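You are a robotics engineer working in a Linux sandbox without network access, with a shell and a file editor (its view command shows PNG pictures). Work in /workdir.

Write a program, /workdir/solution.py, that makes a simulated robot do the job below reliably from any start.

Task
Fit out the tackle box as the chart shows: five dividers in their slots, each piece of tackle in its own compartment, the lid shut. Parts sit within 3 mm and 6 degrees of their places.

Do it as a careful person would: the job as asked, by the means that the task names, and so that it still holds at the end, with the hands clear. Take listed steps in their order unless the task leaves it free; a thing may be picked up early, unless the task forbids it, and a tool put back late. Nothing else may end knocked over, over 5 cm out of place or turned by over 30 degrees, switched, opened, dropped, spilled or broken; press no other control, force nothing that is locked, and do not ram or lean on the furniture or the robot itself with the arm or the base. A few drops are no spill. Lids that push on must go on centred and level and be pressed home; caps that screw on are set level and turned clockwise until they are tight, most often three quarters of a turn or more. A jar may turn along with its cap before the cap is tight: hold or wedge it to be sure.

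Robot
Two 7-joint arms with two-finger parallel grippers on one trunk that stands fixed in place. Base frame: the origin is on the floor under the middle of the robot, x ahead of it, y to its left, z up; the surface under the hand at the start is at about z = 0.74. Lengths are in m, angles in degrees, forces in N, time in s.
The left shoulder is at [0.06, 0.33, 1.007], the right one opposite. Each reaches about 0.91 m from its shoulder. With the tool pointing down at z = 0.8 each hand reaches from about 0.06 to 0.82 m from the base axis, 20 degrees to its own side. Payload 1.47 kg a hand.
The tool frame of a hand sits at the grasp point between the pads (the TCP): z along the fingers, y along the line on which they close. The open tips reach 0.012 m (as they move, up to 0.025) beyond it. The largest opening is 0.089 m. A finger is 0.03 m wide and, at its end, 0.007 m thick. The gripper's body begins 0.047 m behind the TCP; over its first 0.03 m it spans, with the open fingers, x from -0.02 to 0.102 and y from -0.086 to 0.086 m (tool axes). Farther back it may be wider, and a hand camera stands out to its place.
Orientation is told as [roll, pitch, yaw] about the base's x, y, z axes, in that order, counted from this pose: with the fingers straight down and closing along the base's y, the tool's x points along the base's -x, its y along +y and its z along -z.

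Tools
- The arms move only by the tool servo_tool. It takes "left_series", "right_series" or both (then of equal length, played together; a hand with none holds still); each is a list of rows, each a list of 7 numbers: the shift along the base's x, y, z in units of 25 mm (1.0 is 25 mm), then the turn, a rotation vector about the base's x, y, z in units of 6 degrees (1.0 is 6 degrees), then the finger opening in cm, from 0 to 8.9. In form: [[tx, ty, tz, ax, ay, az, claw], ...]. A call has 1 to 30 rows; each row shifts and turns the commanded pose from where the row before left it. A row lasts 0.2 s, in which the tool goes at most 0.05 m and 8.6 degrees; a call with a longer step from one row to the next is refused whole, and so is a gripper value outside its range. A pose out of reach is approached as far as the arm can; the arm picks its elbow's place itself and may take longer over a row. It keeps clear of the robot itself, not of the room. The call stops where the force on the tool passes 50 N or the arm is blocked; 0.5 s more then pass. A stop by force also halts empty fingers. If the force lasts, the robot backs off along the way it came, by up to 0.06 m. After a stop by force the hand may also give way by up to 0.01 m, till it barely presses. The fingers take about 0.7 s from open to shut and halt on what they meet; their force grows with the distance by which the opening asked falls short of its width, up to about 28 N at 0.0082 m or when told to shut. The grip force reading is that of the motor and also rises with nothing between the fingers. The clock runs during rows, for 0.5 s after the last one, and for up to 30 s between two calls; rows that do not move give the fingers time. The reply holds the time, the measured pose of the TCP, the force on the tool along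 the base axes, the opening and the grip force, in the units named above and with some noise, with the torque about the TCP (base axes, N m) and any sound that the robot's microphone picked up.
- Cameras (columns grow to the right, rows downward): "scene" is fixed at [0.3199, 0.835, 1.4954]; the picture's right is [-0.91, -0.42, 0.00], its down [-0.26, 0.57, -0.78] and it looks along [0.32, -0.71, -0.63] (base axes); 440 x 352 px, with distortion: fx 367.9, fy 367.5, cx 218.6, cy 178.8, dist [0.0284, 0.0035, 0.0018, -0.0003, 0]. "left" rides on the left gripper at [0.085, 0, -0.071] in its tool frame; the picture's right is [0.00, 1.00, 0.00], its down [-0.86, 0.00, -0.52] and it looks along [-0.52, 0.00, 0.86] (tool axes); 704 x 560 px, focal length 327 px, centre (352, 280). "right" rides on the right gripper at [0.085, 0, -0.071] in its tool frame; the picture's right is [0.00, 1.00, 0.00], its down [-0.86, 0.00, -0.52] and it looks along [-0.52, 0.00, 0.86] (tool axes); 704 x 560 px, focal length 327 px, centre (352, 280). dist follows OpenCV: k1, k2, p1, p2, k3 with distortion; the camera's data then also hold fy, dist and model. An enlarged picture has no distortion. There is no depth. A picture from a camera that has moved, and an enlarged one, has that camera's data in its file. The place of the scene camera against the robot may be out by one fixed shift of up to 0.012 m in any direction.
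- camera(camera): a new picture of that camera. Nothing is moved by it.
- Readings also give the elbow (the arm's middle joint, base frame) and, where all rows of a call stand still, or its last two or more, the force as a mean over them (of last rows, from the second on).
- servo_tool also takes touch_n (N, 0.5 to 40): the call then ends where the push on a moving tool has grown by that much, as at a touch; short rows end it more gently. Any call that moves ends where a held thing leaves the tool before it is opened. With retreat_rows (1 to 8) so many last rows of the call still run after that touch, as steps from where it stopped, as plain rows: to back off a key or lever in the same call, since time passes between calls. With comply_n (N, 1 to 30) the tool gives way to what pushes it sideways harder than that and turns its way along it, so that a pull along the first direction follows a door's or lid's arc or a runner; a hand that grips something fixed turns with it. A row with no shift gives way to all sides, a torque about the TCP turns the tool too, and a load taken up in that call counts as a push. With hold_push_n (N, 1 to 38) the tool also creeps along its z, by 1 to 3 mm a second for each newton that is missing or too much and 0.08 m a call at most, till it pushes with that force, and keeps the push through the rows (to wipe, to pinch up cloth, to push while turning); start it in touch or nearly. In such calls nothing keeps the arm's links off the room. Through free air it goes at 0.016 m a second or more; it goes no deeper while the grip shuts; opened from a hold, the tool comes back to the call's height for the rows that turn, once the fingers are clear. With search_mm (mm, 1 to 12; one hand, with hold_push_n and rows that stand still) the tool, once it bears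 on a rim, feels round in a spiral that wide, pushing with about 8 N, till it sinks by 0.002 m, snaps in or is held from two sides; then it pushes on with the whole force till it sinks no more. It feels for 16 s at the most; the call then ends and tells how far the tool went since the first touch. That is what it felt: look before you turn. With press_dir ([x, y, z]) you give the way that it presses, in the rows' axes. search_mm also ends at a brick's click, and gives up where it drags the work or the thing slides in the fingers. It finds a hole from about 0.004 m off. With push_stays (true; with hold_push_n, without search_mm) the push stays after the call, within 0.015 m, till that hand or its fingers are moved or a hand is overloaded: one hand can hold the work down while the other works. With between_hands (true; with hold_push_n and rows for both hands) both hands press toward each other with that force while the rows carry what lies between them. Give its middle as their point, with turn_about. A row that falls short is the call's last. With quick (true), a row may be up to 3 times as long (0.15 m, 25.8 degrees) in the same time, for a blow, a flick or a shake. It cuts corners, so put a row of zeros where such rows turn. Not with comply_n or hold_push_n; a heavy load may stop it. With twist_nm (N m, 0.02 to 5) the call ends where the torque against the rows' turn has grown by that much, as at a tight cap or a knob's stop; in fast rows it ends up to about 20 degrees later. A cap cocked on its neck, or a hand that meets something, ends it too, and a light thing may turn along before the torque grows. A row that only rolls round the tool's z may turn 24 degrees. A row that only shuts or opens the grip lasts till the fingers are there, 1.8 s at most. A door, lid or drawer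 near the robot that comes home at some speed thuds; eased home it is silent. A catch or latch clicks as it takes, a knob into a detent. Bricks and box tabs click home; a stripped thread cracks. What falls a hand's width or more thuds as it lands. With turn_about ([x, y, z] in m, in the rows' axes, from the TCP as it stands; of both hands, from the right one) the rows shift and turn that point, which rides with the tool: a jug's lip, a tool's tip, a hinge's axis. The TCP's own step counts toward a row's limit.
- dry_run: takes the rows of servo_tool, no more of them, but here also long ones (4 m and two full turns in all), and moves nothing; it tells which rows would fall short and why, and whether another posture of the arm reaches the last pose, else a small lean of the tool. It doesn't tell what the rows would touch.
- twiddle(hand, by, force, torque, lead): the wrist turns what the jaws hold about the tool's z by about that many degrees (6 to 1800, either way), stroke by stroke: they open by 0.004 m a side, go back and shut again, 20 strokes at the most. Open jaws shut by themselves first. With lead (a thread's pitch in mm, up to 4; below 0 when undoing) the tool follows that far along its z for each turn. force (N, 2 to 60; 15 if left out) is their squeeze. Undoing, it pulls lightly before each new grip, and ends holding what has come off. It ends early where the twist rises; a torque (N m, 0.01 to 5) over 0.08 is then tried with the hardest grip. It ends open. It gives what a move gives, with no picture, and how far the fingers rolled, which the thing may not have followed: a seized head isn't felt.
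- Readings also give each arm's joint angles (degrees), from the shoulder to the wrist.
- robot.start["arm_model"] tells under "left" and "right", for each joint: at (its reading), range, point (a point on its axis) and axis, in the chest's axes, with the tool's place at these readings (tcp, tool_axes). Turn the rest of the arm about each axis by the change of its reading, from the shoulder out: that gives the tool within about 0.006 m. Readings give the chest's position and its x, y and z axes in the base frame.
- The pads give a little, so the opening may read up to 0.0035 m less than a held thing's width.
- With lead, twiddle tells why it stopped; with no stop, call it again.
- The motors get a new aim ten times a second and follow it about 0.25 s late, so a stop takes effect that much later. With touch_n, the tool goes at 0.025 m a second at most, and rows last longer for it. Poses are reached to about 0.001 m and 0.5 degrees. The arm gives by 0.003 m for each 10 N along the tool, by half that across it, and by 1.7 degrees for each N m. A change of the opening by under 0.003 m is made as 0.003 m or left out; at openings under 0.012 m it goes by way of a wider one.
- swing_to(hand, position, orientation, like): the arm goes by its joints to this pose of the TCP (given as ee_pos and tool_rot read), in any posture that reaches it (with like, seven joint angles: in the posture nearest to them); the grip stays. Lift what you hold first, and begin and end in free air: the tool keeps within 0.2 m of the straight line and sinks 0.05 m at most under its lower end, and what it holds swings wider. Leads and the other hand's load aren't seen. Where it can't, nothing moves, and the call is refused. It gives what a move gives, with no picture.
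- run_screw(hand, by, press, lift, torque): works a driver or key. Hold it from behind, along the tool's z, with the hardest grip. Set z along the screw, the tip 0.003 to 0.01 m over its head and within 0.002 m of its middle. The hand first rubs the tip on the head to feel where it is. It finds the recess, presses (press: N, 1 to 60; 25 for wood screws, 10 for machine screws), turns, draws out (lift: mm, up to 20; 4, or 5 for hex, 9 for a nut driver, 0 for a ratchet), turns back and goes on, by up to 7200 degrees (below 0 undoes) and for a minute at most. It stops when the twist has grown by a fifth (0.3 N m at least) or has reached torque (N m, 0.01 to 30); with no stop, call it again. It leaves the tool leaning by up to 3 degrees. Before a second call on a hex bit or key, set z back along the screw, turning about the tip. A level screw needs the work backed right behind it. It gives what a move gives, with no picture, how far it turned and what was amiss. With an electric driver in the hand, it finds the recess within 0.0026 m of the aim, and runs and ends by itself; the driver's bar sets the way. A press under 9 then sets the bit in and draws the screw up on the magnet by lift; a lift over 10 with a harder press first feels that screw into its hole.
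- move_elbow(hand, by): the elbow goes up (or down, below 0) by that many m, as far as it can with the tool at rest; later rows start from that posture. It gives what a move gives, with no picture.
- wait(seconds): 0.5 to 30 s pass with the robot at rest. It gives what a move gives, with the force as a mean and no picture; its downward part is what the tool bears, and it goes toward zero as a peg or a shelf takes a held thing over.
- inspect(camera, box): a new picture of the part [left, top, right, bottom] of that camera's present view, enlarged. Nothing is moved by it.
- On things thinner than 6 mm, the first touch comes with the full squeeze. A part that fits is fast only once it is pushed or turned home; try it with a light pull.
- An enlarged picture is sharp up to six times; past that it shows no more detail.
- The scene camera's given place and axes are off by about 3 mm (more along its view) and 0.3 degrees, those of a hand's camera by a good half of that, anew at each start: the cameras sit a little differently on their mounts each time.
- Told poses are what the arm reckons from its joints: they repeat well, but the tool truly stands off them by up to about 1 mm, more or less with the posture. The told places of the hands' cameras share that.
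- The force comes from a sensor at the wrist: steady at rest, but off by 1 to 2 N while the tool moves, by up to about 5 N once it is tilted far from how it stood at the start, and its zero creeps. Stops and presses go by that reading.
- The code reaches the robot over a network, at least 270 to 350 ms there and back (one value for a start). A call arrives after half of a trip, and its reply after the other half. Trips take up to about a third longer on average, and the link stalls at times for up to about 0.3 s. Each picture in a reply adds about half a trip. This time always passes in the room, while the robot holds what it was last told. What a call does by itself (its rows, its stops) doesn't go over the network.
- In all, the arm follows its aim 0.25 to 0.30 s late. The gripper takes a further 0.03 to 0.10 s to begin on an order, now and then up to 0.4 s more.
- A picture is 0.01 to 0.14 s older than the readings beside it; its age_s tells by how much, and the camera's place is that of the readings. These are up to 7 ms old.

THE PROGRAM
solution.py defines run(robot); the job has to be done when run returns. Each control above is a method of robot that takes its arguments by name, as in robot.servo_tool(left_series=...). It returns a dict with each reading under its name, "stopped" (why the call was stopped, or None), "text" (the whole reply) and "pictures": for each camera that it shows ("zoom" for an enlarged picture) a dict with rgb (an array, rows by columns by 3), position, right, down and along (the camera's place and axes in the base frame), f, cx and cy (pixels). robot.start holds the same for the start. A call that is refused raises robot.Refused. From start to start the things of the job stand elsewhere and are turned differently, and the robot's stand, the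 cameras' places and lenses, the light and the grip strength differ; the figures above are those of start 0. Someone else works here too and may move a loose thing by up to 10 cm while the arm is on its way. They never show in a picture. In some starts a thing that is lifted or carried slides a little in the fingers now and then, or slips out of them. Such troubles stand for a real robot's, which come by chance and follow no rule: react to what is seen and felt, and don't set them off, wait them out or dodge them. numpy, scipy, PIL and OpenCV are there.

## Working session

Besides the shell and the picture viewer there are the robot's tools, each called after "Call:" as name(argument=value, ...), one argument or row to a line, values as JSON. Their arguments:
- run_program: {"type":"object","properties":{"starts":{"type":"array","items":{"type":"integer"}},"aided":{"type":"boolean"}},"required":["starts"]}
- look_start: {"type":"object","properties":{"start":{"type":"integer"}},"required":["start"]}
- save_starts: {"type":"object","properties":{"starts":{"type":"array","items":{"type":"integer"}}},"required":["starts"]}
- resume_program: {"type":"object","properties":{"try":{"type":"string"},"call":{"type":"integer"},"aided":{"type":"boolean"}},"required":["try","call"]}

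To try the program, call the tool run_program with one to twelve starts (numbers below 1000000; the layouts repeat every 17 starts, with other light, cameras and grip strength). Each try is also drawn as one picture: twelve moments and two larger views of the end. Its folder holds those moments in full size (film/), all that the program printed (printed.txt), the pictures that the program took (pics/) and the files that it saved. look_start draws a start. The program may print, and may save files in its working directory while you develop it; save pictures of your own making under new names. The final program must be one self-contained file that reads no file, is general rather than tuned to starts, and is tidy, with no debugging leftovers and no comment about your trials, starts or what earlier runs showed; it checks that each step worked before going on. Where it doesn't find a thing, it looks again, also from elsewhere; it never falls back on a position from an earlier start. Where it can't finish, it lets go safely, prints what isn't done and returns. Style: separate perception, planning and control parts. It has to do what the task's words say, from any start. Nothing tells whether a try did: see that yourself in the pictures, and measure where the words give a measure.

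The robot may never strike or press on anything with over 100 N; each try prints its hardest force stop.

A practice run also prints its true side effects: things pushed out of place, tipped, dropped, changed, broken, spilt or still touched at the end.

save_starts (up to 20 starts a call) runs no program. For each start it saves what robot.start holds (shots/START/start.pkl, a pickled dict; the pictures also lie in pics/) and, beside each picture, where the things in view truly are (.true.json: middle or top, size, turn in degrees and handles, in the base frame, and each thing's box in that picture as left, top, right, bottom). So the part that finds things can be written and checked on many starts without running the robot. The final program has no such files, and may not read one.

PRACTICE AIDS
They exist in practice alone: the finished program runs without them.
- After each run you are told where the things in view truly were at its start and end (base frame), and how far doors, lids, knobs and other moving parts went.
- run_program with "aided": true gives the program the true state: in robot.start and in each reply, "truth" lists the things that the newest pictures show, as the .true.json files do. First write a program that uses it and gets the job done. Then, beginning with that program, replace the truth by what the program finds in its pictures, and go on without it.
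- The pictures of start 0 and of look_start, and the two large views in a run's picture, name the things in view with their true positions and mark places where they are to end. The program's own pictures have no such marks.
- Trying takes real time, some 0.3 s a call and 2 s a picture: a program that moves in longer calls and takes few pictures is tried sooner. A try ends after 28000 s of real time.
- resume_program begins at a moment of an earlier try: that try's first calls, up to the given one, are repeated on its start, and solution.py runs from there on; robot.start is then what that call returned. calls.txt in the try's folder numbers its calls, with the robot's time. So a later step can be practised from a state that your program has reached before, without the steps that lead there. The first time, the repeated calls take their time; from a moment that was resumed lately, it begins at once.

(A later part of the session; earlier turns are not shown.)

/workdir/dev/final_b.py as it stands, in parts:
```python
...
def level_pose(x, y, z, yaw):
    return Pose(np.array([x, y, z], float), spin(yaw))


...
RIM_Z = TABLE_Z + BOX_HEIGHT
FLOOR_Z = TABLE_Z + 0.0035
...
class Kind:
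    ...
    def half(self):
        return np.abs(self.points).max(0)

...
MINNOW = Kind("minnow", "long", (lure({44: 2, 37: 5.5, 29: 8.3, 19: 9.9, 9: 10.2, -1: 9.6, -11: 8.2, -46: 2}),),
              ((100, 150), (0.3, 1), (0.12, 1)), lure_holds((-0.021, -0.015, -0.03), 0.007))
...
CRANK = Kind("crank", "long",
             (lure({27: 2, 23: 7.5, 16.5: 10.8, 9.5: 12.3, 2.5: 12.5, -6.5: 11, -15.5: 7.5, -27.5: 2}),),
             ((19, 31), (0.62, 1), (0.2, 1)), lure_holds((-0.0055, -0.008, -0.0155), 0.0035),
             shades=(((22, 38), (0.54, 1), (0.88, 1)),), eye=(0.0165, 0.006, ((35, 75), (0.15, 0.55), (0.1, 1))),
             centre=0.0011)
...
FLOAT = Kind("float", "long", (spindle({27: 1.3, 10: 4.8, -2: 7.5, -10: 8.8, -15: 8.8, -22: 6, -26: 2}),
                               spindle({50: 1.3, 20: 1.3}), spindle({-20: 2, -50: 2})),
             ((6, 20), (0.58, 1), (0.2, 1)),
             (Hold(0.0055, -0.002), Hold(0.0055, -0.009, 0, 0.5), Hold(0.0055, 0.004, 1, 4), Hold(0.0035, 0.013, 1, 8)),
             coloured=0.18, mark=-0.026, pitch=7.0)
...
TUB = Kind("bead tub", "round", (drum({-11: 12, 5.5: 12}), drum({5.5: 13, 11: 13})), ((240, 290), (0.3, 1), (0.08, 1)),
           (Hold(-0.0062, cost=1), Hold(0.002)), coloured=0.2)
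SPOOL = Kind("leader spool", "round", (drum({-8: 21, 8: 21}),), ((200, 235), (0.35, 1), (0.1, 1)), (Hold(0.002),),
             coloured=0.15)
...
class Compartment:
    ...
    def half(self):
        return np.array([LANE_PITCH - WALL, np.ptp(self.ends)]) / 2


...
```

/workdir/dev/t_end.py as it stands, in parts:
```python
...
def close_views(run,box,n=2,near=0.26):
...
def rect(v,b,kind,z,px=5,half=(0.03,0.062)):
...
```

```bash
cd /workdir; cat dev/r053.txt; ls runs | tail -14; for s in 412 416 418 421; do echo == $s; cat runs/053_start$s/printed.txt; ls runs/053_start$s; wc -l runs/053_start$s/calls.txt; done; cat dev/hooks.py; cat dev/build.sh; cat dev/t_end.py; cat dev/resume.py
```

```text
412|530 52 -84|468 122 -84 526 90 -84 583 58 96 480 9 -84 537 -23 -84|mi 578 115 -86,pe 589 3 -84,cr 522 126 -84,po 530 34 -83,tu 464 143,fl 473 65 -84,sp 483 -29
414|614 -35 -102|577 50 -102 621 2 -102 667 -45 78 553 -61 -102 598 -108 -102|mi 678 9 -103,pe 657 -103 -103,cr 629 40 -101,po 610 -52 -100,tu 581 70,fl 565 -5 -102,sp 545 -98
415|537 -87 -88|481 -14 -88 536 -50 -88 591 -86 92 484 -127 -88 539 -163 -88|mi 588 -27 -88,pe 592 -142 -88,cr 534 -9 -89,po 538 -106 -89,tu 479 7,fl 481 -69 -87,sp 486 -165
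416|620 -18 -88|564 55 -88 619 19 -88 675 -17 92 568 -58 -88 622 -94 -88|mi 671 41 -88,pe 676 -73 -88,cr 620 58 -89,po 622 -37 -87,tu 565 73,fl 565 2 -89,sp 570 -96
417|642 -83 -101|603 1 -101 649 -46 -101 695 -93 -101 582 -110 -101 628 -157 -101|mi 705 -35 -102,pe 684 -148 -101,cr 656 -8 -101,po 638 -101 -101,tu 607 21,fl 592 -54 -101,sp 573 -148
418|475 -3 -94|426 76 -95 478 34 -94 529 -7 86 418 -37 -94 469 -79 -95|mi 533 52 -97,pe 525 -66 -95,cr 481 72 -91,po 474 -21 -96,tu 427 94,fl 422 18 -93,sp 414 -72
419|632 -5 -93|583 74 -94 634 32 -93 686 -8 87 576 -40 -93 628 -80 87|mi 690 50 -94,pe 684 -63 -93,cr 637 70 -91,po 630 -22 -91,tu 584 93,fl 580 17 -91,sp 574 -77
420|567 15 -93|517 93 -93 569 53 -93 621 13 87 511 -20 -93 563 -60 -93|mi 622 71 -93,pe 619 -46 -92,cr 572 93 -93,po 566 -3 -93,tu 518 112,fl 514 39 -94,sp 509 -57
421|632 67 -98|589 149 -98 637 104 -98 685 59 81 573 37 -98 621 -8 -98|mi 689 117 -97,pe 678 2 -98,cr 643 143 -98,po 629 49 -98,tu 591 169,fl 580 94 -98,sp 569 -1
422|536 22 -84|474 92 -85 532 60 -85 589 27 96 486 -21 -85 543 -53 -85|mi 583 83 -84,pe 595 -29 -84,cr 529 98 -85,po 538 3 -87,tu 472 112,fl 480 34 -84,sp 490 -59
423|626 -44 -109|600 45 -109 639 -9 -109 677 -63 71 562 -63 -109 601 -116 -109|mi 696 -9 -110,pe 659 -116 -109,cr 649 29 -110,po 620 -61 -109,si 594 -134,tu 607 63,fl 580 -8 -110,sp 550 -99
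052_start410
052_start411
053_start412
053_start413
053_start414
053_start415
053_start416
053_start417
053_start418
053_start419
053_start420
053_start421
053_start422
053_start423
== 412
Setback: the lid is out of reach.
The tackle box is fitted out and shut.
calls.txt
film
film.png
pics
printed.txt
solution.py
490 runs/053_start412/calls.txt
== 416
The tackle box is fitted out and shut.
calls.txt
film
film.png
pics
printed.txt
solution.py
505 runs/053_start416/calls.txt
== 418
Setback: the divider slipped out.
Setback: the divider slipped out.
Setback: the popper slipped out.
Setback: the popper slipped out.
The tackle box is fitted out and shut.
calls.txt
film
film.png
pics
printed.txt
solution.py
513 runs/053_start418/calls.txt
== 421
The tackle box is fitted out and shut.
calls.txt
film
film.png
pics
printed.txt
solution.py
529 runs/053_start421/calls.txt

# ---- dev hooks
import pickle as _pk, time as _tm, traceback as _tb
_S=dict(n=0,truth={},job=None,t0=_tm.time(),div=[],log=open('log.txt','w'),stops=0)
_KEY={'minnow':'minnow','pencil':'pencil','crank':'crank','popper':'popper','sinker':'sinker','bead tub':'tub','float':'float','leader spool':'spool','divider':'yellow divider'}
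def _log(*a):
    print('[%d %.0fs]'%(_S['n'],_S['job'].rig.readings['t'] if _S['job'] else 0),*a,file=_S['log'],flush=True)
_print=print
def print(*a,**k):
    if 'file' not in k: _print('[%d]'%_S['n'],*[str(x)[:150] for x in a]); _log('PRINT',*a)
    else: _print(*a,**k)
_call=Rig.call
def _c(self,control,**a):
    _S['n']+=1
    if _S['n']==_S.get('limit',1150): raise KeyboardInterrupt
    r=_call(self,control,**a)
    if r.get('truth') and control in('camera','inspect'):
        _S['last']=r['truth']
    extra=[l[:160] for l in r['text'].split('\n') if control=='servo_tool' and not l.startswith(('left_','right_','chest','t:')) and 'joints allow' not in l and l.strip()]
    if extra: _log('  reply',str(extra)[:130])
    if control=='dry_run' and 'fall short' in r['text']: _log('  dry',r['text'][:200].replace('\n',' '))
    if control=='swing_to': _log('unwound',a['hand'],_v(r[a['hand']+'_joint angles']))
    return r
Rig.call=_c
_look=Hand.look
def _l(self,at=None,zoom=1.0):
    v=_look(self,at,zoom); sc=_S['job'].scene; v.n=_S['n']; v.truth=_S.get('last')
    if _S.get('keep',True):
        _pk.dump(dict(pic=dict(rgb=(v.rgb*self.white*255).round().astype(np.uint8),position=v.camera.p,right=v.camera.R[:,0],down=v.camera.R[:,1],along=v.camera.R[:,2],f=v.focal,cx=v.centre[0]+.5,cy=v.centre[1]+.5),white=self.white,hands=[(b.pose.p,b.pose.R,b.half) for b in v.hands],truth=v.truth,box=sc.box and (sc.box.p,sc.box.R),side=self.side,seated=set(sc.seated),things=[(t.kind.name,t.pose.p,t.pose.R,t.match) for t in sc.things],tool=(self.pose.p,self.pose.R),load=self.load and (self.load.kind.name,self.load.pose.p,self.load.pose.R,self.load.width),board=sc.board and (sc.board.p,sc.board.R),rack=sc.rack and (sc.rack.p,sc.rack.R)),open('v%03d.pkl'%v.n,'wb'))
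    return v
Hand.look=_l
def _tr(kind,p):
    c=[t for t in (_S.get('last') or []) if _KEY[kind.name] in t['name']]
    return min(c,key=lambda t:np.linalg.norm(np.array(t['centre'])-p)) if c else None
def _v(a): return ','.join('%.0f'%x for x in a)
def _err(kind,pose):
    t=_tr(kind,pose.p); tilt=angle_between(pose.R[:,2],UP)
    if not t: return 'at %s y%.0f t%.0f'%(_v(pose.p*1000),pose.yaw,tilt)
    return 'err %s yaw %.0f tilt %.0f/%s'%(_v((pose.p-t['centre'])*1000),wrap(pose.yaw-t['yaw']-(90 if kind is DIVIDER else 180),180 if kind is DIVIDER else 360) if kind.form!='round' else 0,tilt,t['tilt'])
def _wrap(cls,name,after=None,before=None):
    f=getattr(cls,name); static=isinstance(cls.__dict__[name],staticmethod)
    def g(*a,**k):
        if before: before(*a,**k)
        t=_tm.time(); r=f(*a,**k); _S['dt']=_tm.time()-t
        if after: after(r,*a,**k)
        return r
    setattr(cls,name,staticmethod(g) if static else g)
def _t(p): return '%s y%.0f l%.0f'%(_v(p.p*1000),lean_and_yaw(p.R)[1],angle_between(p.R[:,2],-UP))
def _inbox(s,t):
    if t.kind is DIVIDER or not s.scene.is_over_box(t.pose.p): return ''
    c=s.scene.chart.compartments[t.kind]; return 'OFF %s y%.0f'%(_v((s.scene.box.local(t.pose.p)-c.middle)[:2]*1000),wrap(t.pose.yaw-s.scene.box.yaw-90))
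_wrap(Scout,'inspect',lambda r,s,t:_log('inspect',r,t.kind.name,'m%.2f'%t.match,_err(t.kind,t.pose),_inbox(s,t),[v.n for v in t.views]))
_wrap(Scout,'confirm',lambda r,s,h,t:_log('confirm',r,'m%.2f %s'%(t.match,_err(t.kind,t.pose))))
_wrap(Scout,'in_hand',lambda r,s,h:_log('in_hand',r,_err(h.load.kind,h.pose@h.load.pose),'moved %.1fmm %.1fdeg'%(1000*_S['held'].apart(h.load.pose)[0],_S['held'].apart(h.load.pose)[1]),'gap',h.gap),lambda s,h:_S.update(held=h.load.pose))
_wrap(Scout,'survey',lambda r,s,h,k,w=False:_log('survey',h.side,w,' '.join('%s %.2f'%(t.kind.name[:3],t.match) for t in s.scene.things if t.kind in k),'board',s.scene.board and _v(s.scene.board.p*1000),'rack',s.scene.rack and _v(s.scene.rack.p*1000)))
_wrap(Scout,'calibrate',lambda r,s,h:_log('cal',h.side,h.mount_error.p.round(4),turn_vector(h.mount_error.R).round(2),s.scene.box.p.round(4),round(s.scene.box.yaw,1)))
_wrap(Scout,'read_chart',lambda r,s:_log('chart',s.scene.chart.slots,[(c.lane,c.left,c.head) for c in s.scene.chart.compartments.values()]))
_wrap(Scout,'check_slot',lambda r,s,sl,v=None:_log('slot',sl,sl in s.scene.seated,_err(DIVIDER,divider_seat(s.scene.box,*sl))))
_wrap(Handler,'choose',lambda r,s,t,re,b=():_log('choose',t.kind.name,'%.0fs'%_S['dt'],r and '%s %s open %.0f/%.1f -> %s drop %.0f shift %.0f'%(r[0].side,_t(r[1].tool),1000*r[1].opening,1000*r[1].load.width,_t(r[2].tool),1000*r[2].drop,1000*np.linalg.norm(r[2].shift))))
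_wrap(Handler,'pick',lambda r,s,h,t,g:_log('picked gap',h.gap))
_wrap(Handler,'drag',lambda r,s,h,t,g:(print if r else _log)('drag',t.kind.name,r,len(g),_t(h.pose),'%.0fs'%_S['dt']))
_wrap(Handler,'put_on_table',lambda r,s,h,t:print('set down',s.scene.things[-1].kind.name,_v(s.scene.things[-1].pose.p*1000)))
_wrap(Handler,'let_go',None,lambda s,h,o,d:_log('let go',_t(h.pose),'drop %.0f'%(1000*d),'F',h.reading('ft_force')))
_gr=Hand.grip
def _g(self,gap):
    g=self.gap; _gr(self,gap)
    if _S.get('letting'): _log('   grip',g,'ask %.4f'%gap,'->',self.gap)
Hand.grip=_g
_wrap(Handler,'let_go',lambda r,s,h,o,d:(_S.update(letting=0),_log('   lifted F',h.reading('ft_force'))),lambda *a:_S.update(letting=1))
_wrap(Scout,'look_at_lid',lambda r,s:_log('lid',s.scene.lid,[t.get('now') for t in _S.get('last') or [] if 'lid' in t['name']]))
_mb=Scene.move_box
def _m(self,box):
    if self.box is not None and self.box.apart(box)[0]>0.006: print('box moved',_v((box.p-self.box.p)*1000))
    _mb(self,box)
Scene.move_box=_m
_att=Job.attempt
def _a(self,step,*a):
    def g(*a):
        try: return step(*a)
        except (ValueError,cv2.error): _print(_tb.format_exc()[-700:]); raise
    return _att(self,g,*a)
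Job.attempt=_a
def _verdict(job):
    T={}
    for cam in ('scene','left','right'):
        for t in job.rig.call('camera',camera=cam).get('truth') or []: T[t['name'],str(t['centre'])]=t
    T=list(T.values()); b=[t for t in T if t['name']=='tackle box']
    if not b: return
    box=level_pose(*b[0]['centre'][:2],RIM_Z,b[0]['yaw']+90); out=[]
    for k,c in job.scene.chart.compartments.items():
        for t in T:
            if _KEY[k.name] in t['name']:
                d=(box.local(t['centre'])-c.middle)*1000; out.append('%s %.0f,%.0f,%.0f%s t%d'%(k.name[:3],d[0],d[1],d[2]+33-1000*k.half[2],' y%d'%wrap(t['yaw']+180-box.yaw-90) if k.form=='long' else '',t['tilt']))
    _print('END',' | '.join(out),'lid',[t['now'] for t in T if 'lid' in t['name']])
def _main(job): job.do()
def run(robot):
    job=_S['job']=Job(robot)
    try:
        _main(job)
    except (Exception,KeyboardInterrupt): _print(_tb.format_exc()[-900:])
    finally:
        if job.scene.chart: _verdict(job)
        job.finish()
        _print('calls',_S['n'],'t',job.rig.readings['t'],'real %.0f'%(_tm.time()-_S['t0']))
#!/bin/bash
# build.sh [extra files]: library -> dev/lib.py ; library + extra -> solution.py
cd /workdir; cat src/*.py > dev/lib.py
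if [ "$1" == "lib" ]; then exit; fi
cat src/*.py "$@" > solution.py
import sys,glob,json; sys.path.insert(0,'/workdir/dev')
from lib import *
CELLS={MINNOW:(2,0,3),PENCIL:(2,3,6),CRANK:(1,0,2),POPPER:(1,2,5),SINKER:(1,5,6),TUB:(0,0,1),FLOAT:(0,1,4),SPOOL:(0,4,6)}
def load(f,white=np.ones(3,np.float32)):
    d=json.load(open(f[:-4]+'.json')); d['rgb']=cv2.imread(f)[:,:,::-1]
    v=View(d,'left' if 'left' in f else 'right',Pose(),white,[]); v.name=f.split('/')[-1][:-4]; return v
def close_views(run,box,n=2,near=0.26):
    out=[]
    for f in sorted(glob.glob(f'runs/{run}/pics/*t.png'))[::-1]:
        d=json.load(open(f[:-4]+'.json'))
        if np.linalg.norm(np.array(d['position'])-box.p)>near: continue
        v=load(f); b=fit_box(v,search_box(v,box.p,0.015,box.yaw+np.arange(-4,5,2.0)))
        if b is None: continue
        box=b; out.append((v,b))
        if len(out)==n: break
    return out
def rect(v,b,kind,z,px=5,half=(0.03,0.062)):
    c=Compartment(*CELLS[kind])
    xs=np.arange(half[0],-half[0],-0.001/px); ys=np.arange(half[1],-half[1],-0.001/px)
    P=np.stack(np.meshgrid(xs,ys,[z-RIM_Z],indexing='ij'),-1)[:,:,0]+c.middle
    uv=v.project(b.apply(P.reshape(-1,3))).reshape(len(xs),len(ys),2).astype(np.float32)
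    im=cv2.remap((v.rgb[:,:,::-1]**0.8*255).astype(np.uint8),uv[...,0],uv[...,1],cv2.INTER_CUBIC)
    h,w=im.shape[:2]
    for s in(-1,1):
        x=int(w/2+s*kind.half[0]*1000*px); cv2.line(im,(x,0),(x,h),(0,255,255),1)
    cv2.line(im,(0,h//2),(w,h//2),(0,255,255),1)
    return im
if __name__=='__main__':
    kind={k.name[:2]:k for k in TACKLE}[sys.argv[1]]; rows=[]
    for l in open('dev/r052.txt'):
        s,b,*_=l.split('|')
        if s not in sys.argv[2:]: continue
        b=[float(x) for x in b.split()]; box=level_pose(b[0]/1000,b[1]/1000,RIM_Z,b[2]+90)
        row=[]
        for v,bb in close_views('052_start'+s,box,3):
            im=rect(v,bb,kind,FLOOR_Z+0.008,4); cv2.putText(im,s+' '+v.name+' %.0f'%(1000*bb.apart(box.at_height(bb.p[2]))[0]),(3,15),0,0.5,(255,255,255),1); row.append(im)
        rows.append(np.hstack(row))
    cv2.imwrite('/tmp/v2.png',np.vstack(rows))
def _restore(job,path,errs):
    d=_pk.load(open(path,'rb')); KN={k.name:k for k in (*TACKLE,DIVIDER)}
    sc=job.scene; sc.box=Pose(*d['box']); sc.seated=set(d['seated']); sc.things=[Sighting(KN[n],Pose(p,R),m) for n,p,R,m in d['things']]
    sc.board=Pose(*d['board']) if d.get('board') else None; sc.rack=Pose(*d['rack']) if d.get('rack') else None
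```

```bash
cd /workdir; cat src/e_things.py
```

```text
# ---- Loose things ----------------------------------------------------------------------------------------------------

@dataclass(eq=False)
class Sighting:
    """Where a thing was seen, and how well its outline there matches the views (0 to 1; 0 for a mere guess)."""
    kind: Kind
    pose: Pose
    match: float = 0.0
    views: tuple = ()

    def adopt(self, other):
        self.pose, self.match, self.views = other.pose, other.match, other.views

    def distance(self, points):
        local = self.pose.local(points)
        return np.min([(local @ faces[:, :3].T + faces[:, 3]).max(-1) for faces in self.kind.faces], 0)


def outlines(view, kind, pose):
    """The convex outline of each of the thing's parts in the picture."""
    pixels = [view.project(pose.apply(part)) for part in kind.parts]
    return [part[cv2.convexHull(part.astype(np.float32), returnPoints=False)[:, 0]] for part in pixels]


def outline_distance(view, kind, pose, pixels):
    """How far, in mm, the pixels lie outside the thing's outline."""
    distances = []
    for corners in outlines(view, kind, pose):
        normals = (np.roll(corners, -1, 0) - corners) @ [[0, -1], [1, 0]]
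        normals /= np.linalg.norm(normals, axis=1, keepdims=True) + 1e-9
        distances.append((pixels @ normals.T - (corners * normals).sum(1)).max(1))
    return np.min(distances, 0) * 1000 * view.depth(pose.p) / view.focal


def drawn(view, kind, pose, margin=0.0):
    """The mask of the pixels that the thing, grown by a margin, would cover."""
    mask, width = np.zeros(view.val.shape, np.uint8), round(2 * margin * view.focal / max(view.depth(pose.p), 0.03))
    for corners in outlines(view, kind, pose):
        corners = np.round(np.clip(corners, -4000, 4000) * 8).astype(np.int32)
        cv2.fillConvexPoly(mask, corners, 1, shift=3)
        if width > 1:
            cv2.polylines(mask, [corners], True, 1, width, shift=3)
    return mask > 0


def disc(pixels):
    return cv2.getStructuringElement(cv2.MORPH_ELLIPSE, (2 * int(max(pixels, 1)) + 1,) * 2)


def silhouette(view, kind, pose, reach):
    """The mask of what shows of the thing within reach of where it is expected.

    That is its own colour, and whatever is joined to it and unlike the ground round about.
    """
    near = drawn(view, kind, pose, reach)
    own = near & view.own_colour(kind)
    mask = own.copy()
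    if kind.mottled and own.any() and not near.all():
        ring, ground = drawn(view, kind, pose, reach + 0.005) & ~near, np.zeros((TINTS, TINTS), np.float32)
        np.add.at(ground, tuple(view.tint[ring].T), 1)
        common = cv2.GaussianBlur(ground, (0, 0), 1) > 0.002 * ground.sum()
        mask[near] |= ndimage.distance_transform_edt(~common)[tuple(view.tint[near].T)] > 1.5
        mask[near] |= (view.sat[near] < 0.16) & (view.val[near] > 1.3 * np.percentile(view.val[ring], 80))
    size = view.focal / max(view.depth(pose.p), 0.03) / 1000
    mask = cv2.morphologyEx(cv2.medianBlur(mask.astype(np.uint8), 3), cv2.MORPH_CLOSE, disc(size))
    _, labels = cv2.connectedComponents(mask)
    votes = np.bincount(labels[own & drawn(view, kind, pose, reach / 2)], minlength=2)
    votes[0] = 0
    return np.isin(labels, np.flatnonzero(votes > 0.05 * votes.max()))


def border(view, kind, pose, reach, blocks):
    """Up to some 120 pixels on the true border of the thing's silhouette."""
    contours, _ = cv2.findContours(silhouette(view, kind, pose, reach).astype(np.uint8), cv2.RETR_EXTERNAL,
                                   cv2.CHAIN_APPROX_NONE)
    pixels = np.concatenate([np.zeros((0, 1, 2), int), *contours])[:, 0]
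    inner = cv2.erode(drawn(view, kind, pose, reach).astype(np.uint8), disc(1))
    pixels = pixels[inner[pixels[:, 1], pixels[:, 0]] > 0][::len(pixels) // 120 + 1].astype(float)
    return pixels[is_shown(view, kind, pose, pixels, blocks)]


def is_shown(view, kind, pose, pixels, blocks):
    """At which of the pixels nothing stands between the camera and the thing."""
    front = Block(pose, kind.half).grown(0.004).entry(view.camera.p, view.rays(pixels)) + 0.007
    return ~view.hidden(pixels, np.minimum(front, view.depth(pose.p) + min(kind.half[1:].max(), 0.01)), blocks)


def overlap(view, kind, pose, blocks):
    """The shares of the thing's outline that show its colours and its silhouette, and that should show it."""
    model, seen = drawn(view, kind, pose), silhouette(view, kind, pose, 0.008)
    white = np.zeros_like(model)
    if kind.form == "long" and seen.any():  # A dark back looks like shade, a white belly like the floor.
        level = np.median(view.val[seen])
        white = model & (view.sat < 0.16) & (view.val > max(0.9 * level, 0.45))
        seen |= white | (model & (view.val < 0.5 * level))
    if kind.form != "plate":
        seen = ndimage.binary_fill_holes(seen)
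    rows, columns = np.nonzero(model | seen)
    stride = len(rows) // 1500 + 1
    shown = is_shown(view, kind, pose, np.column_stack([columns, rows])[::stride].astype(float), blocks)
    at = rows[::stride][shown], columns[::stride][shown]
    whole = max(model.sum(), *(cv2.contourArea(corners.astype(np.float32)) for corners in outlines(view, kind, pose)))
    own = (model & view.own_colour(kind))[at].sum()
    return np.array([own + min(white[at].sum(), 2 * own), (model & seen)[at].sum(), shown.sum()]) * stride / (whole + 1)


def match(views, kind, pose, blocks=()):
    coloured, common, union = np.sum([overlap(view, kind, pose, blocks) for view in views], 0)
    return float(min(common, coloured / kind.coloured) / (union + 0.08))


def fit_thing(views, kind, guess, slack, blocks=(), reaches=(0.012, 0.004), axes=None):
    """The sighting near a guess whose outline fits the views.

    slack tells how far off the guess may be, in mm along and degrees about the axes (its own if none are given).
    """
    axes = guess.R if axes is None else axes

    def pose(v):
        return guess.turned(axes @ v[3:]).shifted(axes @ v[:3] / 1000)

    def misfit(v):
        off = np.concatenate([outline_distance(view, kind, pose(v), pixels) for view, pixels in zip(views, borders)])
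        return np.concatenate([soft * np.arcsinh(off / soft), 2 * v / slack])

    values, views = np.zeros(6), [view for view in views if view.faces(guess.p, kind.half.max())]
    for reach in reaches:
        borders, soft = [border(view, kind, pose(values), reach, blocks) for view in views], 125 * reach
        if sum(map(len, borders)) < 12:
            return Sighting(kind, guess)
        values = least_squares(lambda v: misfit(v - 100), values + 100, method="lm", diff_step=1e-4, xtol=1e-5,
                               ftol=1e-3, max_nfev=150).x - 100
    return Sighting(kind, pose(values), match(views, kind, pose(values), blocks), tuple(views))


LYING_SLACK = np.array([20, 20, 0.05, 0.1, 0.1, 20])


def slack_of(kind, views):
    """How far off a guess at a thing that lies about may be; one view alone tells little about its height."""
    slack = {"long": [20, 20, 4, 3, 10, 30], "round": [20, 20, 4, 12, 12, 5], "plate": [20, 20, 4, 10, 10, 30],
             "board": [50, 50, 0.1, 0.1, 0.1, 30]}[kind.form]
    return np.array(slack, float) * (1 if len(views) > 1 else np.array([1, 1, 0.1, 0.3, 0.3, 1]))


def postures(kind, middle, yaw):
    """The ways in which a thing may lie whose colour shows round a middle, stretched along a yaw."""
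    if kind.form == "long":
        return [level_pose(*middle, yaw + flip) @ Pose(np.array([-kind.mark, 0, 0])) for flip in (0, 180)]
    if kind.form == "round":
        tilts = [(way, 30 if kind is SPOOL else 90) for way in range(0, 360, 60)]
        tilts += [(way, 90) for way in range(0, 180, 45) if kind is SPOOL]
        return [Pose(middle)] + [Pose(middle, spin(way) @ turn([0, tilt, 0])) for way, tilt in tilts]
    return [level_pose(*middle, yaw), *(Pose(middle, spin(yaw + way) @ turn([90, 0, 0])) for way in (0, 90))]


def colour_patches(view, kind, blocks=()):
    """The middle, on the level at which things lie, and the yaw of each patch of the kind's colour and size."""
    own = cv2.morphologyEx(view.own_colour(kind).astype(np.uint8), cv2.MORPH_OPEN, np.ones((2, 2)))
    _, labels, stats, middles = cv2.connectedComponentsWithStats(cv2.morphologyEx(own, cv2.MORPH_CLOSE, disc(1)))
    level, found = BOARD_Z + 0.004, []
    for index in np.flatnonzero(stats[1:, cv2.CC_STAT_AREA] > 20) + 1:
        middle = view.on_level(middles[index], level)
        depth = view.depth(middle)
        share = stats[index, cv2.CC_STAT_AREA] * (depth / view.focal) ** 2 / (4 * np.prod(np.sort(kind.half)[1:]))
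        least = 0.025 if kind.form == "long" else 0.2 * kind.coloured
        if (least < share < 2 and (WORK_AREA[0] < middle[:2]).all() and (middle[:2] < WORK_AREA[1]).all()
                and not view.hidden(middles[index][None], depth, blocks)[0]):
            points = view.on_level(np.argwhere(labels == index)[:, ::-1], level)
            found.append((points.mean(0), heading(np.linalg.eigh(np.cov(points[:, :2].T))[1][:, 1]), share))
    return [patch[:2] for patch in sorted(found, key=lambda patch: abs(np.log(patch[2] / 0.7)))[:6]]


def label_votes(views, tub):
    """How much more the end of the tub toward its z looks like the one with the white label than the other does.

    A label is white from every side, unlike a base that mirrors a lamp.
    """
    votes = {-1: [], 1: []}
    for view, end in product(views, votes):
        spots = tub.apply(grid(*[np.linspace(-0.006, 0.006, 5)] * 2, [end * TUB.half[2]]))
        facing = end * tub.R[:, 2] @ unit(view.camera.p - spots[12])
        if facing > 0.15 and not view.hidden(view.project(spots), view.depth(spots)).all():
            votes[end].append(facing * (view.sample(view.sat < 0.18, spots).mean() - 0.3))
    return min(votes[1], default=0.0) - min(votes[-1], default=0.0)


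def eye_votes(views, kind, pose):
    """How much more the end of a lure toward its x looks like the one with the eye than the other does."""
    votes, (place, across, colour) = 0.0, kind.eye
    for view, end in product(views, (-1, 1)):
        spots = grid(end * place + np.linspace(-0.006, 0.006, 13), np.linspace(-across, across, 11), [0.0])
        spots = pose.apply(spots) + 0.005 * unit(view.camera.p - pose.p)
        ring = view.colour(*colour) & (view.val > 0.85 * np.median(view.sample(view.val, spots)))
        votes += end * view.sample(ring, spots).mean()
    return votes


def right_way_round(views, thing):
    """The sighting, turned end for end if its marks call for that where its outline doesn't tell."""
    if thing.kind is TUB and label_votes(views, thing.pose) < 0:
        return replace(thing, pose=thing.pose @ Pose(R=turn([180, 0, 0])))
    if thing.kind.eye and eye_votes(views, thing.kind, thing.pose) < -0.02:
        return replace(thing, pose=thing.pose @ Pose(R=spin(180)))
    return thing


def search_thing(views, kind, blocks=()):
    """The sightings, best first, that fit the patches of the kind's colour in the views."""
    sightings = []
    for view in views[::-1]:
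        for middle, yaw in colour_patches(view, kind, blocks):
            if any(sighting.match > 0.75 and drawn(view, kind, sighting.pose)[tuple(view.pixel(middle)[::-1])]
                   for sighting in sightings):
                continue
            guesses = postures(kind, middle, yaw)[:1 if kind.form == "round" else None]
            rough = [fit_thing([view], kind, guess, slack_of(kind, [view]), blocks, (0.012,)) for guess in guesses]
            fits = [fit_thing(views, kind, one.pose, slack_of(kind, views), blocks, (0.02, 0.008, 0.004))
                    for one in rough if one.match > 0.35]
            if fits and kind.form == "round" and fits[0].match > 0.5:
                tilted = [fit_thing(views, kind, guess, slack_of(kind, views), blocks, (0.006, 0.004))
                          for guess in postures(kind, fits[0].pose.p, yaw)[1:]]
                fits += [replace(one, match=one.match - 0.01) for one in tilted]
            sightings += [one for one in fits if kind is not FLOAT or one.pose.local(middle)[0] < kind.mark / 3]
    return sorted((right_way_round(views, sighting) for sighting in sightings), key=lambda sighting: -sighting.match)


def sight_again(views, thing, others, blocks):
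    """The best sighting in the views of a thing that is expected at a pose among other things, or None.

    A thing that was just set down most likely lies as it was left.
    """
    kind = thing.kind
    near = [fit_thing(views, kind, thing.pose, slack_of(kind, views), blocks)]
    if kind is DIVIDER:
        near.append(fit_thing(views, kind, flattened(kind, thing.pose), LYING_SLACK, blocks, (0.012, 0.004), np.eye(3)))
    near = max(near, key=lambda one: one.match)
    trust = 0.15 if thing.match == 0 and kind is not DIVIDER and near.pose.apart(thing.pose)[0] < 0.008 else 0.02
    found = [one for one in search_thing(views, kind, blocks)
             if one.pose.apart(thing.pose)[0] < 0.2 and not any(is_part_of(one, other) for other in others)]
    if kind is DIVIDER and near.match > 0.68:  # Others of its kind may stand near by.
        found = [one for one in found if one.pose.apart(near.pose)[0] < 0.02]
    best = max([near, *found], key=lambda one: one.match + trust * (one is near))
    if best.match + trust * (best is near) < 0.52:
        return None
    return right_way_round(views, best)


def flattened(kind, pose):
    """The pose turned the shortest way to one in which the thing can lie or stand on level ground."""
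    if kind.form == "long":
        return level_pose(*pose.p, pose.yaw) @ Pose(R=turn([0, kind.pitch, 0]))
    axes = pose.R.T[2 if kind.form == "round" else 0:]
    return pose.turned(swing(max([*axes, *-axes], key=lambda axis: axis[2]), UP))


def settle(views, thing, levels, blocks):
    """The sighting refined by knowing that a thing lies on one of the levels, and flat unless it looks otherwise."""
    kind, pose = thing.kind, thing.pose
    flat = flattened(kind, pose)
    if kind.form == "long":
        pose = level_pose(*pose.p, pose.yaw) @ Pose(R=turn([0, np.degrees(np.arcsin(-pose.R[2, 0])), 0]))
    tilt = flat.apart(pose)[1]
    if tilt < 35 and (kind is DIVIDER or len(levels) == 1):
        lying = max((fit_thing(views, kind, kind.resting(flat, level), LYING_SLACK, blocks, (0.007, 0.004), np.eye(3))
                     for level in levels), key=lambda one: one.match)
        if lying.match > thing.match - 0.04:
            return lying
    if tilt < (30 if kind is SINKER else 12 if kind.form == "round" else 4):
        pose = flat
    lowest = pose.apply(kind.points)[:, 2].min()
    level = min(levels, key=lambda z: abs(z + 0.001 - lowest))
    lying, gap = fit_lying(views, kind, kind.resting(pose, level), blocks), abs(level + 0.001 - lowest)
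    return lying if gap < 0.0045 or (gap < 0.01 and lying.match > thing.match - 0.08) else thing


def settle_spool(views, spool, rests, blocks):
    """The sighting of the spool in the best of the rests, as its outline tells little of its tilt; else None."""
    lying = max((fit_lying(views, SPOOL, rest, blocks) for rest in rests),
                key=lambda one: one.match - np.arccos(min(abs(one.pose.R[:, 2] @ spool.pose.R[:, 2]), 1)) / 5)
    return lying if lying.match > spool.match - 0.06 else None


def fit_lying(views, kind, pose, blocks):
    """The sighting near a pose whose height and tilt are known."""
    return fit_thing(views, kind, pose, LYING_SLACK, blocks, (0.004,), np.eye(3))


def edge_scores(view, kind, pose, others, blocks):
    """How well the thing's outline, moved from a pose to each of some others close by, parts light from dark."""
    contours, _ = cv2.findContours(drawn(view, kind, pose).astype(np.uint8), cv2.RETR_LIST, cv2.CHAIN_APPROX_NONE)
    pixels = np.concatenate([np.zeros((0, 1, 2)), *contours])[:, 0]
    normals = (np.roll(pixels, -3, 0) - np.roll(pixels, 3, 0)) @ [[0, 1], [-1, 0]]
    normals *= 0.001 * view.focal / view.depth(pose.p) / (np.linalg.norm(normals, axis=1, keepdims=True) + 1e-9)
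    pairs = np.array([pixels - normals, pixels + normals])[:, is_shown(view, kind, pose, pixels, blocks)]
    pairs = pose.local(view.on_level(pairs[:, ::2], pose.p[2]))
    points = np.array([other.apply(pairs) for other in others])
    light, own = view.sample(np.log(view.val + 0.05), points), view.sample(view.own_colour(kind), points)
    return (np.clip(light[:, 0] - light[:, 1], 0, 0.3) + 0.1 * (own[:, 0] - own[:, 1])).sum(1)


def eyelet_scores(view, kind, pose, others, blocks):
    """How well bright spots fit the eyelets at a lure's ends, when it is moved from a pose to each of some others."""
    ends = np.outer([kind.points[:, 0].min() - 0.001, kind.points[:, 0].max() + 0.001], [1, 0, 0])
    ends = ends[~view.hidden(view.project(pose.apply(ends)), view.depth(pose.apply(ends)) - 0.004, blocks)]
    size, light = 0.0013 * view.focal / view.depth(pose.p), np.log(view.rgb.min(2) + 0.05)
    spots = cv2.GaussianBlur(light, (0, 0), size) - cv2.GaussianBlur(light, (0, 0), 2 * size)
    return 30 * np.clip(view.sample(spots, np.array([other.apply(ends) for other in others])), 0, 0.3).sum(1)


def sharpened(views, thing, blocks):
    """The sighting of a piece of tackle in the box, refined by its edges, as colours bleed over the dark floor."""
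    if thing.kind in (DIVIDER, SINKER):
        return thing
    kind, pose, shifts = thing.kind, thing.pose, np.linspace(-0.004, 0.004, 17)
    measures = (edge_scores, eyelet_scores) if kind in LURES else (edge_scores,)
    if kind.form == "round":  # Only its top is lit.
        heights = kind.points @ pose.R[2]
        kind = replace(kind, parts=(kind.points[heights > heights.max() - 0.004],))
    moves = grid(shifts, shifts, [0.0], np.linspace(-5, 5, 11) if kind.form == "long" else [0.0])
    others = [pose.turned(UP * move[3]).shifted(move[:3]) for move in moves]
    scores = sum(measure(view, kind, pose, others, blocks) for measure, view in product(measures, views))
    best = moves[scores >= scores.max() - 0.05 * abs(scores.max())].mean(0)
    return replace(thing, pose=pose.turned(UP * best[3]).shifted(best[:3]))


def stand_tub(views, tub, blocks):
    """The sighting of the tub upright on the box's floor, if the views show its label and rim that way; else None."""
    circle, top = np.array([spin(angle)[:, 0] for angle in range(0, 360, 15)]), TUB.half[2] * UP

    def least_share(pose):
        label, rim = pose.p + top + 0.0088 * circle, pose.p + top + 0.012 * circle
        return min(min(view.sample(view.colour((0, 360), (0, 0.25), (0.25, 1)), label).mean(),
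                       view.sample(view.own_colour(TUB), rim).mean() + 0.25) for view in views)

    best = max((sharpened(views, replace(tub, pose=TUB.resting(Pose(point), FLOOR_Z)), blocks)
                for point in (tub.pose.p, tub.pose.apply(top))), key=lambda one: least_share(one.pose))
    return best if least_share(best.pose) > 0.7 else None


def sight_in_place(views, thing, blocks):
    """The sighting of a thing if the views show it about where it was seen before, else None."""
    kind = thing.kind
    now = fit_thing(views, kind, thing.pose, slack_of(kind, views[:1]), blocks, (0.007, 0.004))
    shift, angle = now.pose.apart(thing.pose)
    shows = now.match > (0.2 if kind is DIVIDER else min(0.45, 0.7 * thing.match))
    return now if shows and shift < 0.007 and (angle < 12 or kind.form == "round") else None


def sight_held(views, kind, expected, axes, blocks):
    """The sighting of a thing between fingers that close along the y of the axes, along which it can't slide.

    Tackle is partly hidden or shaded there; it counts as having slid only where the views leave no doubt, and never
    as having slid upward.
    """
    seen = fit_thing(views, kind, expected, np.array([8, 0.7, 8, 1.5, 10, 1.5]), blocks, (0.012, 0.005, 0.0025), axes)
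    unmoved = Sighting(kind, expected, match(views, kind, expected, blocks))
    shift, angle = seen.pose.apart(expected)
    plain = (seen.match > unmoved.match + 0.1 and seen.pose.p[2] < expected.p[2] + 0.002
             and (kind.form == "round" or shift > 0.0065 or angle > 8))
    return seen if seen.match > 0.5 and (plain or kind is DIVIDER) else unmoved


def is_gone(views, thing, blocks):
    """Whether the views show the place of an earlier sighting without the thing."""
    facing = [view for view in views if view.faces(thing.pose.p, 0.0)]
    coloured, _, shown = sum((overlap(view, thing.kind, thing.pose, blocks) for view in facing), np.zeros(3))
    return thing.match == 0 or (shown > 0.6 and coloured < 0.3 * thing.kind.coloured * shown)


def is_part_of(thing, other):
    """Whether a sighting merely shows a part of another, better seen thing."""
    inside = other.distance(thing.pose.apply(thing.kind.rough_skin)) < 0.003
    return other.kind is not thing.kind and other.match > thing.match - 0.05 and inside.mean() > 0.55


def distinct(things):
    """The sightings without those that repeat an earlier one."""
    return [thing for number, thing in enumerate(things)
            if all(thing.pose.apart(earlier.pose)[0] > 0.025 for earlier in things[:number])]


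def sight_racked(views, rack, place, blocks):
    """The sighting of a divider at a place in the rack. It may lean there; the fingers will set it upright."""
    blocks = [*blocks, *rack_blocks(rack)[1:],
              *(Block(other, DIVIDER.half) for other in rack_places(rack) if other.apart(place)[0] > RACK_PITCH / 2)]
    foot = Pose(np.array([0, 0, 0.004 - DIVIDER.half[2]]))
    guess = max((place @ foot @ Pose(R=turn([lean, 0, 0])) @ foot.inverse() for lean in (0, -10, 10)),
                key=lambda pose: match(views, DIVIDER, pose, blocks))
    seen = fit_thing(views, DIVIDER, guess, np.array([4, 1, 0.05, 3, 0.1, 0.5]), blocks, (0.006, 0.003))
    along, across, _ = place.local((seen.pose @ foot).p)
    return replace(seen, pose=place.shifted(along * place.R[:, 0]), match=seen.match * (abs(across) < 0.0035))


def is_seated(views, seat, blocks):
    """Whether the views show a divider's top edge just where it lies when the divider is right down in a seat."""
    edge, verdicts = seat.apply(grid(np.linspace(-0.018, 0.018, 9), [0.0], [DIVIDER.half[2]])), []
    for view in views:
        across = unit(cross(seat.R[:, 0], view.camera.p - edge[4]))
        across *= np.copysign(1, across[2])
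        shown = edge[~view.hidden(view.project(edge), view.depth(edge) - 0.004, blocks)]
        if len(shown) > 4:
            margin = 0.003 + DIVIDER.half[1] * abs(across @ seat.R[:, 1]) + 2 * view.depth(edge[4]) / view.focal
            on = view.sample(view.own_colour(DIVIDER) | view.colour(*SHINING_EDGE), shown - 0.001 * across[2] * across)
            beyond = view.sample(view.own_colour(DIVIDER), shown + margin * across)
            verdicts.append(on.mean() > 0.5 and beyond.mean() < 0.3)
    return bool(verdicts) and all(verdicts)


def lid_angle(views, box):
    """How far the lid stands open, by where all the views show its tab; None if they don't."""
    tab = grid(np.linspace(-TAB_END + 0.002, -LID_LENGTH - 0.002, 4), np.linspace(-0.017, 0.017, 9), [0.002])
    angles = np.arange(0, 131.0)
    points = np.concatenate([lid_frame(box, angle).apply(tab) for angle in angles])
    yellow = [np.maximum(view.sample(view.own_colour(DIVIDER), points),
                         0.15 * view.hidden(view.project(points), view.depth(points))) for view in views]
    score = np.reshape(yellow, (len(views), len(angles), -1)).mean(2).prod(0) ** (1 / len(views))
    peak = (score > score.max() - 0.05) & (np.abs(angles - angles[score.argmax()]) < 5)
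    return float(angles[peak].mean()) if score.max() > 0.35 else None


PLAN_CELL = 0.003


def plan_of(views, colour, z, blocks=()):
    """A plan of the level z over the work area: 1 where most of the views that show a place show that colour there."""
    axes = [np.arange(low, high, PLAN_CELL) for low, high in WORK_AREA.T]
    points = np.pad(grid(*axes), ((0, 0), (0, 1)), constant_values=z)
    votes = sum((view.sample(view.colour(*colour), points, 0.5) - 0.5) * (view.depth(points) > 0.05)
                * ~view.hidden(view.project(points), view.depth(points), blocks) for view in views)
    return (votes > 0.1).reshape(len(axes[0]), -1).astype(np.uint8)


def bare_table(views):
    """A plan that tells how far round each place the views show nothing but the table's top."""
    plan = cv2.morphologyEx(plan_of(views, TABLE_WOOD, TABLE_Z), cv2.MORPH_CLOSE, disc(1))
    return ndimage.distance_transform_edt(np.pad(plan, 1))[1:-1, 1:-1] * PLAN_CELL


def find_board(views, kind, known, blocks):
    """The pose of a board of light wood: the known one, if any, unless the views clearly show another."""
    plan, cell = plan_of(views, LIGHT_WOOD, BOARD_Z, blocks), PLAN_CELL
    plan = cv2.morphologyEx(cv2.morphologyEx(plan, cv2.MORPH_CLOSE, disc(1)), cv2.MORPH_OPEN, disc(3))
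    sightings = []
    for contour in cv2.findContours(plan, cv2.RETR_EXTERNAL, cv2.CHAIN_APPROX_NONE)[0]:
        if 0.4 < cv2.contourArea(contour) * cell ** 2 / (4 * kind.half[0] * kind.half[1]) < 1.7:
            middle, _, yaw = cv2.minAreaRect((contour[:, 0, ::-1] * cell + WORK_AREA[0]).astype(np.float32))
            sightings += [fit_thing(views, kind, level_pose(*middle, BOARD_Z - kind.half[2], wrap(yaw + way, 180)),
                                    slack_of(kind, views), blocks, (0.03, 0.012, 0.004)) for way in (0, 90)]
    best, least = max(sightings, key=lambda sighting: sighting.match, default=None), 0.6
    if best and known is not None and best.pose.apart(known)[0] > 0.01:
        facing = [view for view in views if view.faces(known.p, kind.half.max())]
        least = max(least, match(facing, kind, known, blocks) + 0.1 if facing else 0.0)
    return best.pose if best and best.match > least else known


def follow_board(views, kind, pose, blocks):
    """The pose of a board that was seen before, refined if the views show it there."""
    if pose is None or not any(view.faces(pose.p, 0.0) for view in views):
        return pose
    seen = fit_thing(views, kind, pose, np.array([5, 5, 0.1, 0.1, 0.1, 3]), blocks)
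    return seen.pose if seen.match > 0.78 else pose
```

```bash
cd /workdir; cat > dev/t_off.py <<'E'
from t_end import *
R={l.split('|')[0]:[float(x) for x in l.split('|')[1].split()] for l in open('dev/r053.txt')}
rows=[]
for s,kind in (('421',MINNOW),('418',SPOOL),('412',TUB),('416',CRANK),('416',FLOAT)):
    b=R[s]; box=level_pose(b[0]/1000,b[1]/1000,RIM_Z,b[2]+90); row=[]
    for v,bb in close_views('053_start'+s,box,3):
        im=rect(v,bb,kind,FLOOR_Z+(0.008 if kind.form=='long' else 2*kind.half[2]),3.5); cv2.putText(im,s+' '+v.name,(3,15),0,0.5,(255,255,255),1); row.append(im)
    rows.append(np.hstack(row))
cv2.imwrite('/tmp/v2.png',np.vstack(rows))
E
dev/build.sh lib; python3 dev/t_off.py; head -c 700 shots/0/pics/*right*.true.json; grep -c hold_push runs/053_start4*/calls.txt; head -5 runs/053_start421/calls.txt | cut -c1-200
```

```text
{"time_s": 0.0, "things": [{"name": "tackle box", "centre": [0.63, 0.005, 0.758], "size": [0.232, 0.165, 0.036], "yaw": -94.0, "tilt": 0, "foot_top_z": [0.74, 0.776], "box": [537, 243, 704, 385]}, {"name": "yellow divider", "centre": [0.643, 0.327, 0.767], "size": [0.003, 0.05, 0.031], "yaw": -82.0, "tilt": 0, "foot_top_z": [0.752, 0.783]}, {"name": "yellow divider", "centre": [0.648, 0.287, 0.767], "size": [0.003, 0.05, 0.031], "yaw": -82.0, "tilt": 0, "foot_top_z": [0.752, 0.783]}, {"name": "yellow divider", "centre": [0.654, 0.248, 0.767], "size": [0.003, 0.05, 0.031], "yaw": -82.0, "tilt": 0, "foot_top_z": [0.752, 0.783]}, {"name": "yellow divider", "centre": [0.659, 0.208, 0.767], "sizeruns/053_start412/calls.txt:0
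runs/053_start413/calls.txt:0
runs/053_start414/calls.txt:0
runs/053_start415/calls.txt:0
runs/053_start416/calls.txt:0
runs/053_start417/calls.txt:0
runs/053_start418/calls.txt:0
runs/053_start419/calls.txt:0
runs/053_start420/calls.txt:0
runs/053_start421/calls.txt:0
runs/053_start422/calls.txt:0
runs/053_start423/calls.txt:0
1 2.5 s servo_tool
2 2.9 s camera
3 5.4 s servo_tool
4 5.8 s camera
5 9.8 s servo_tool
```

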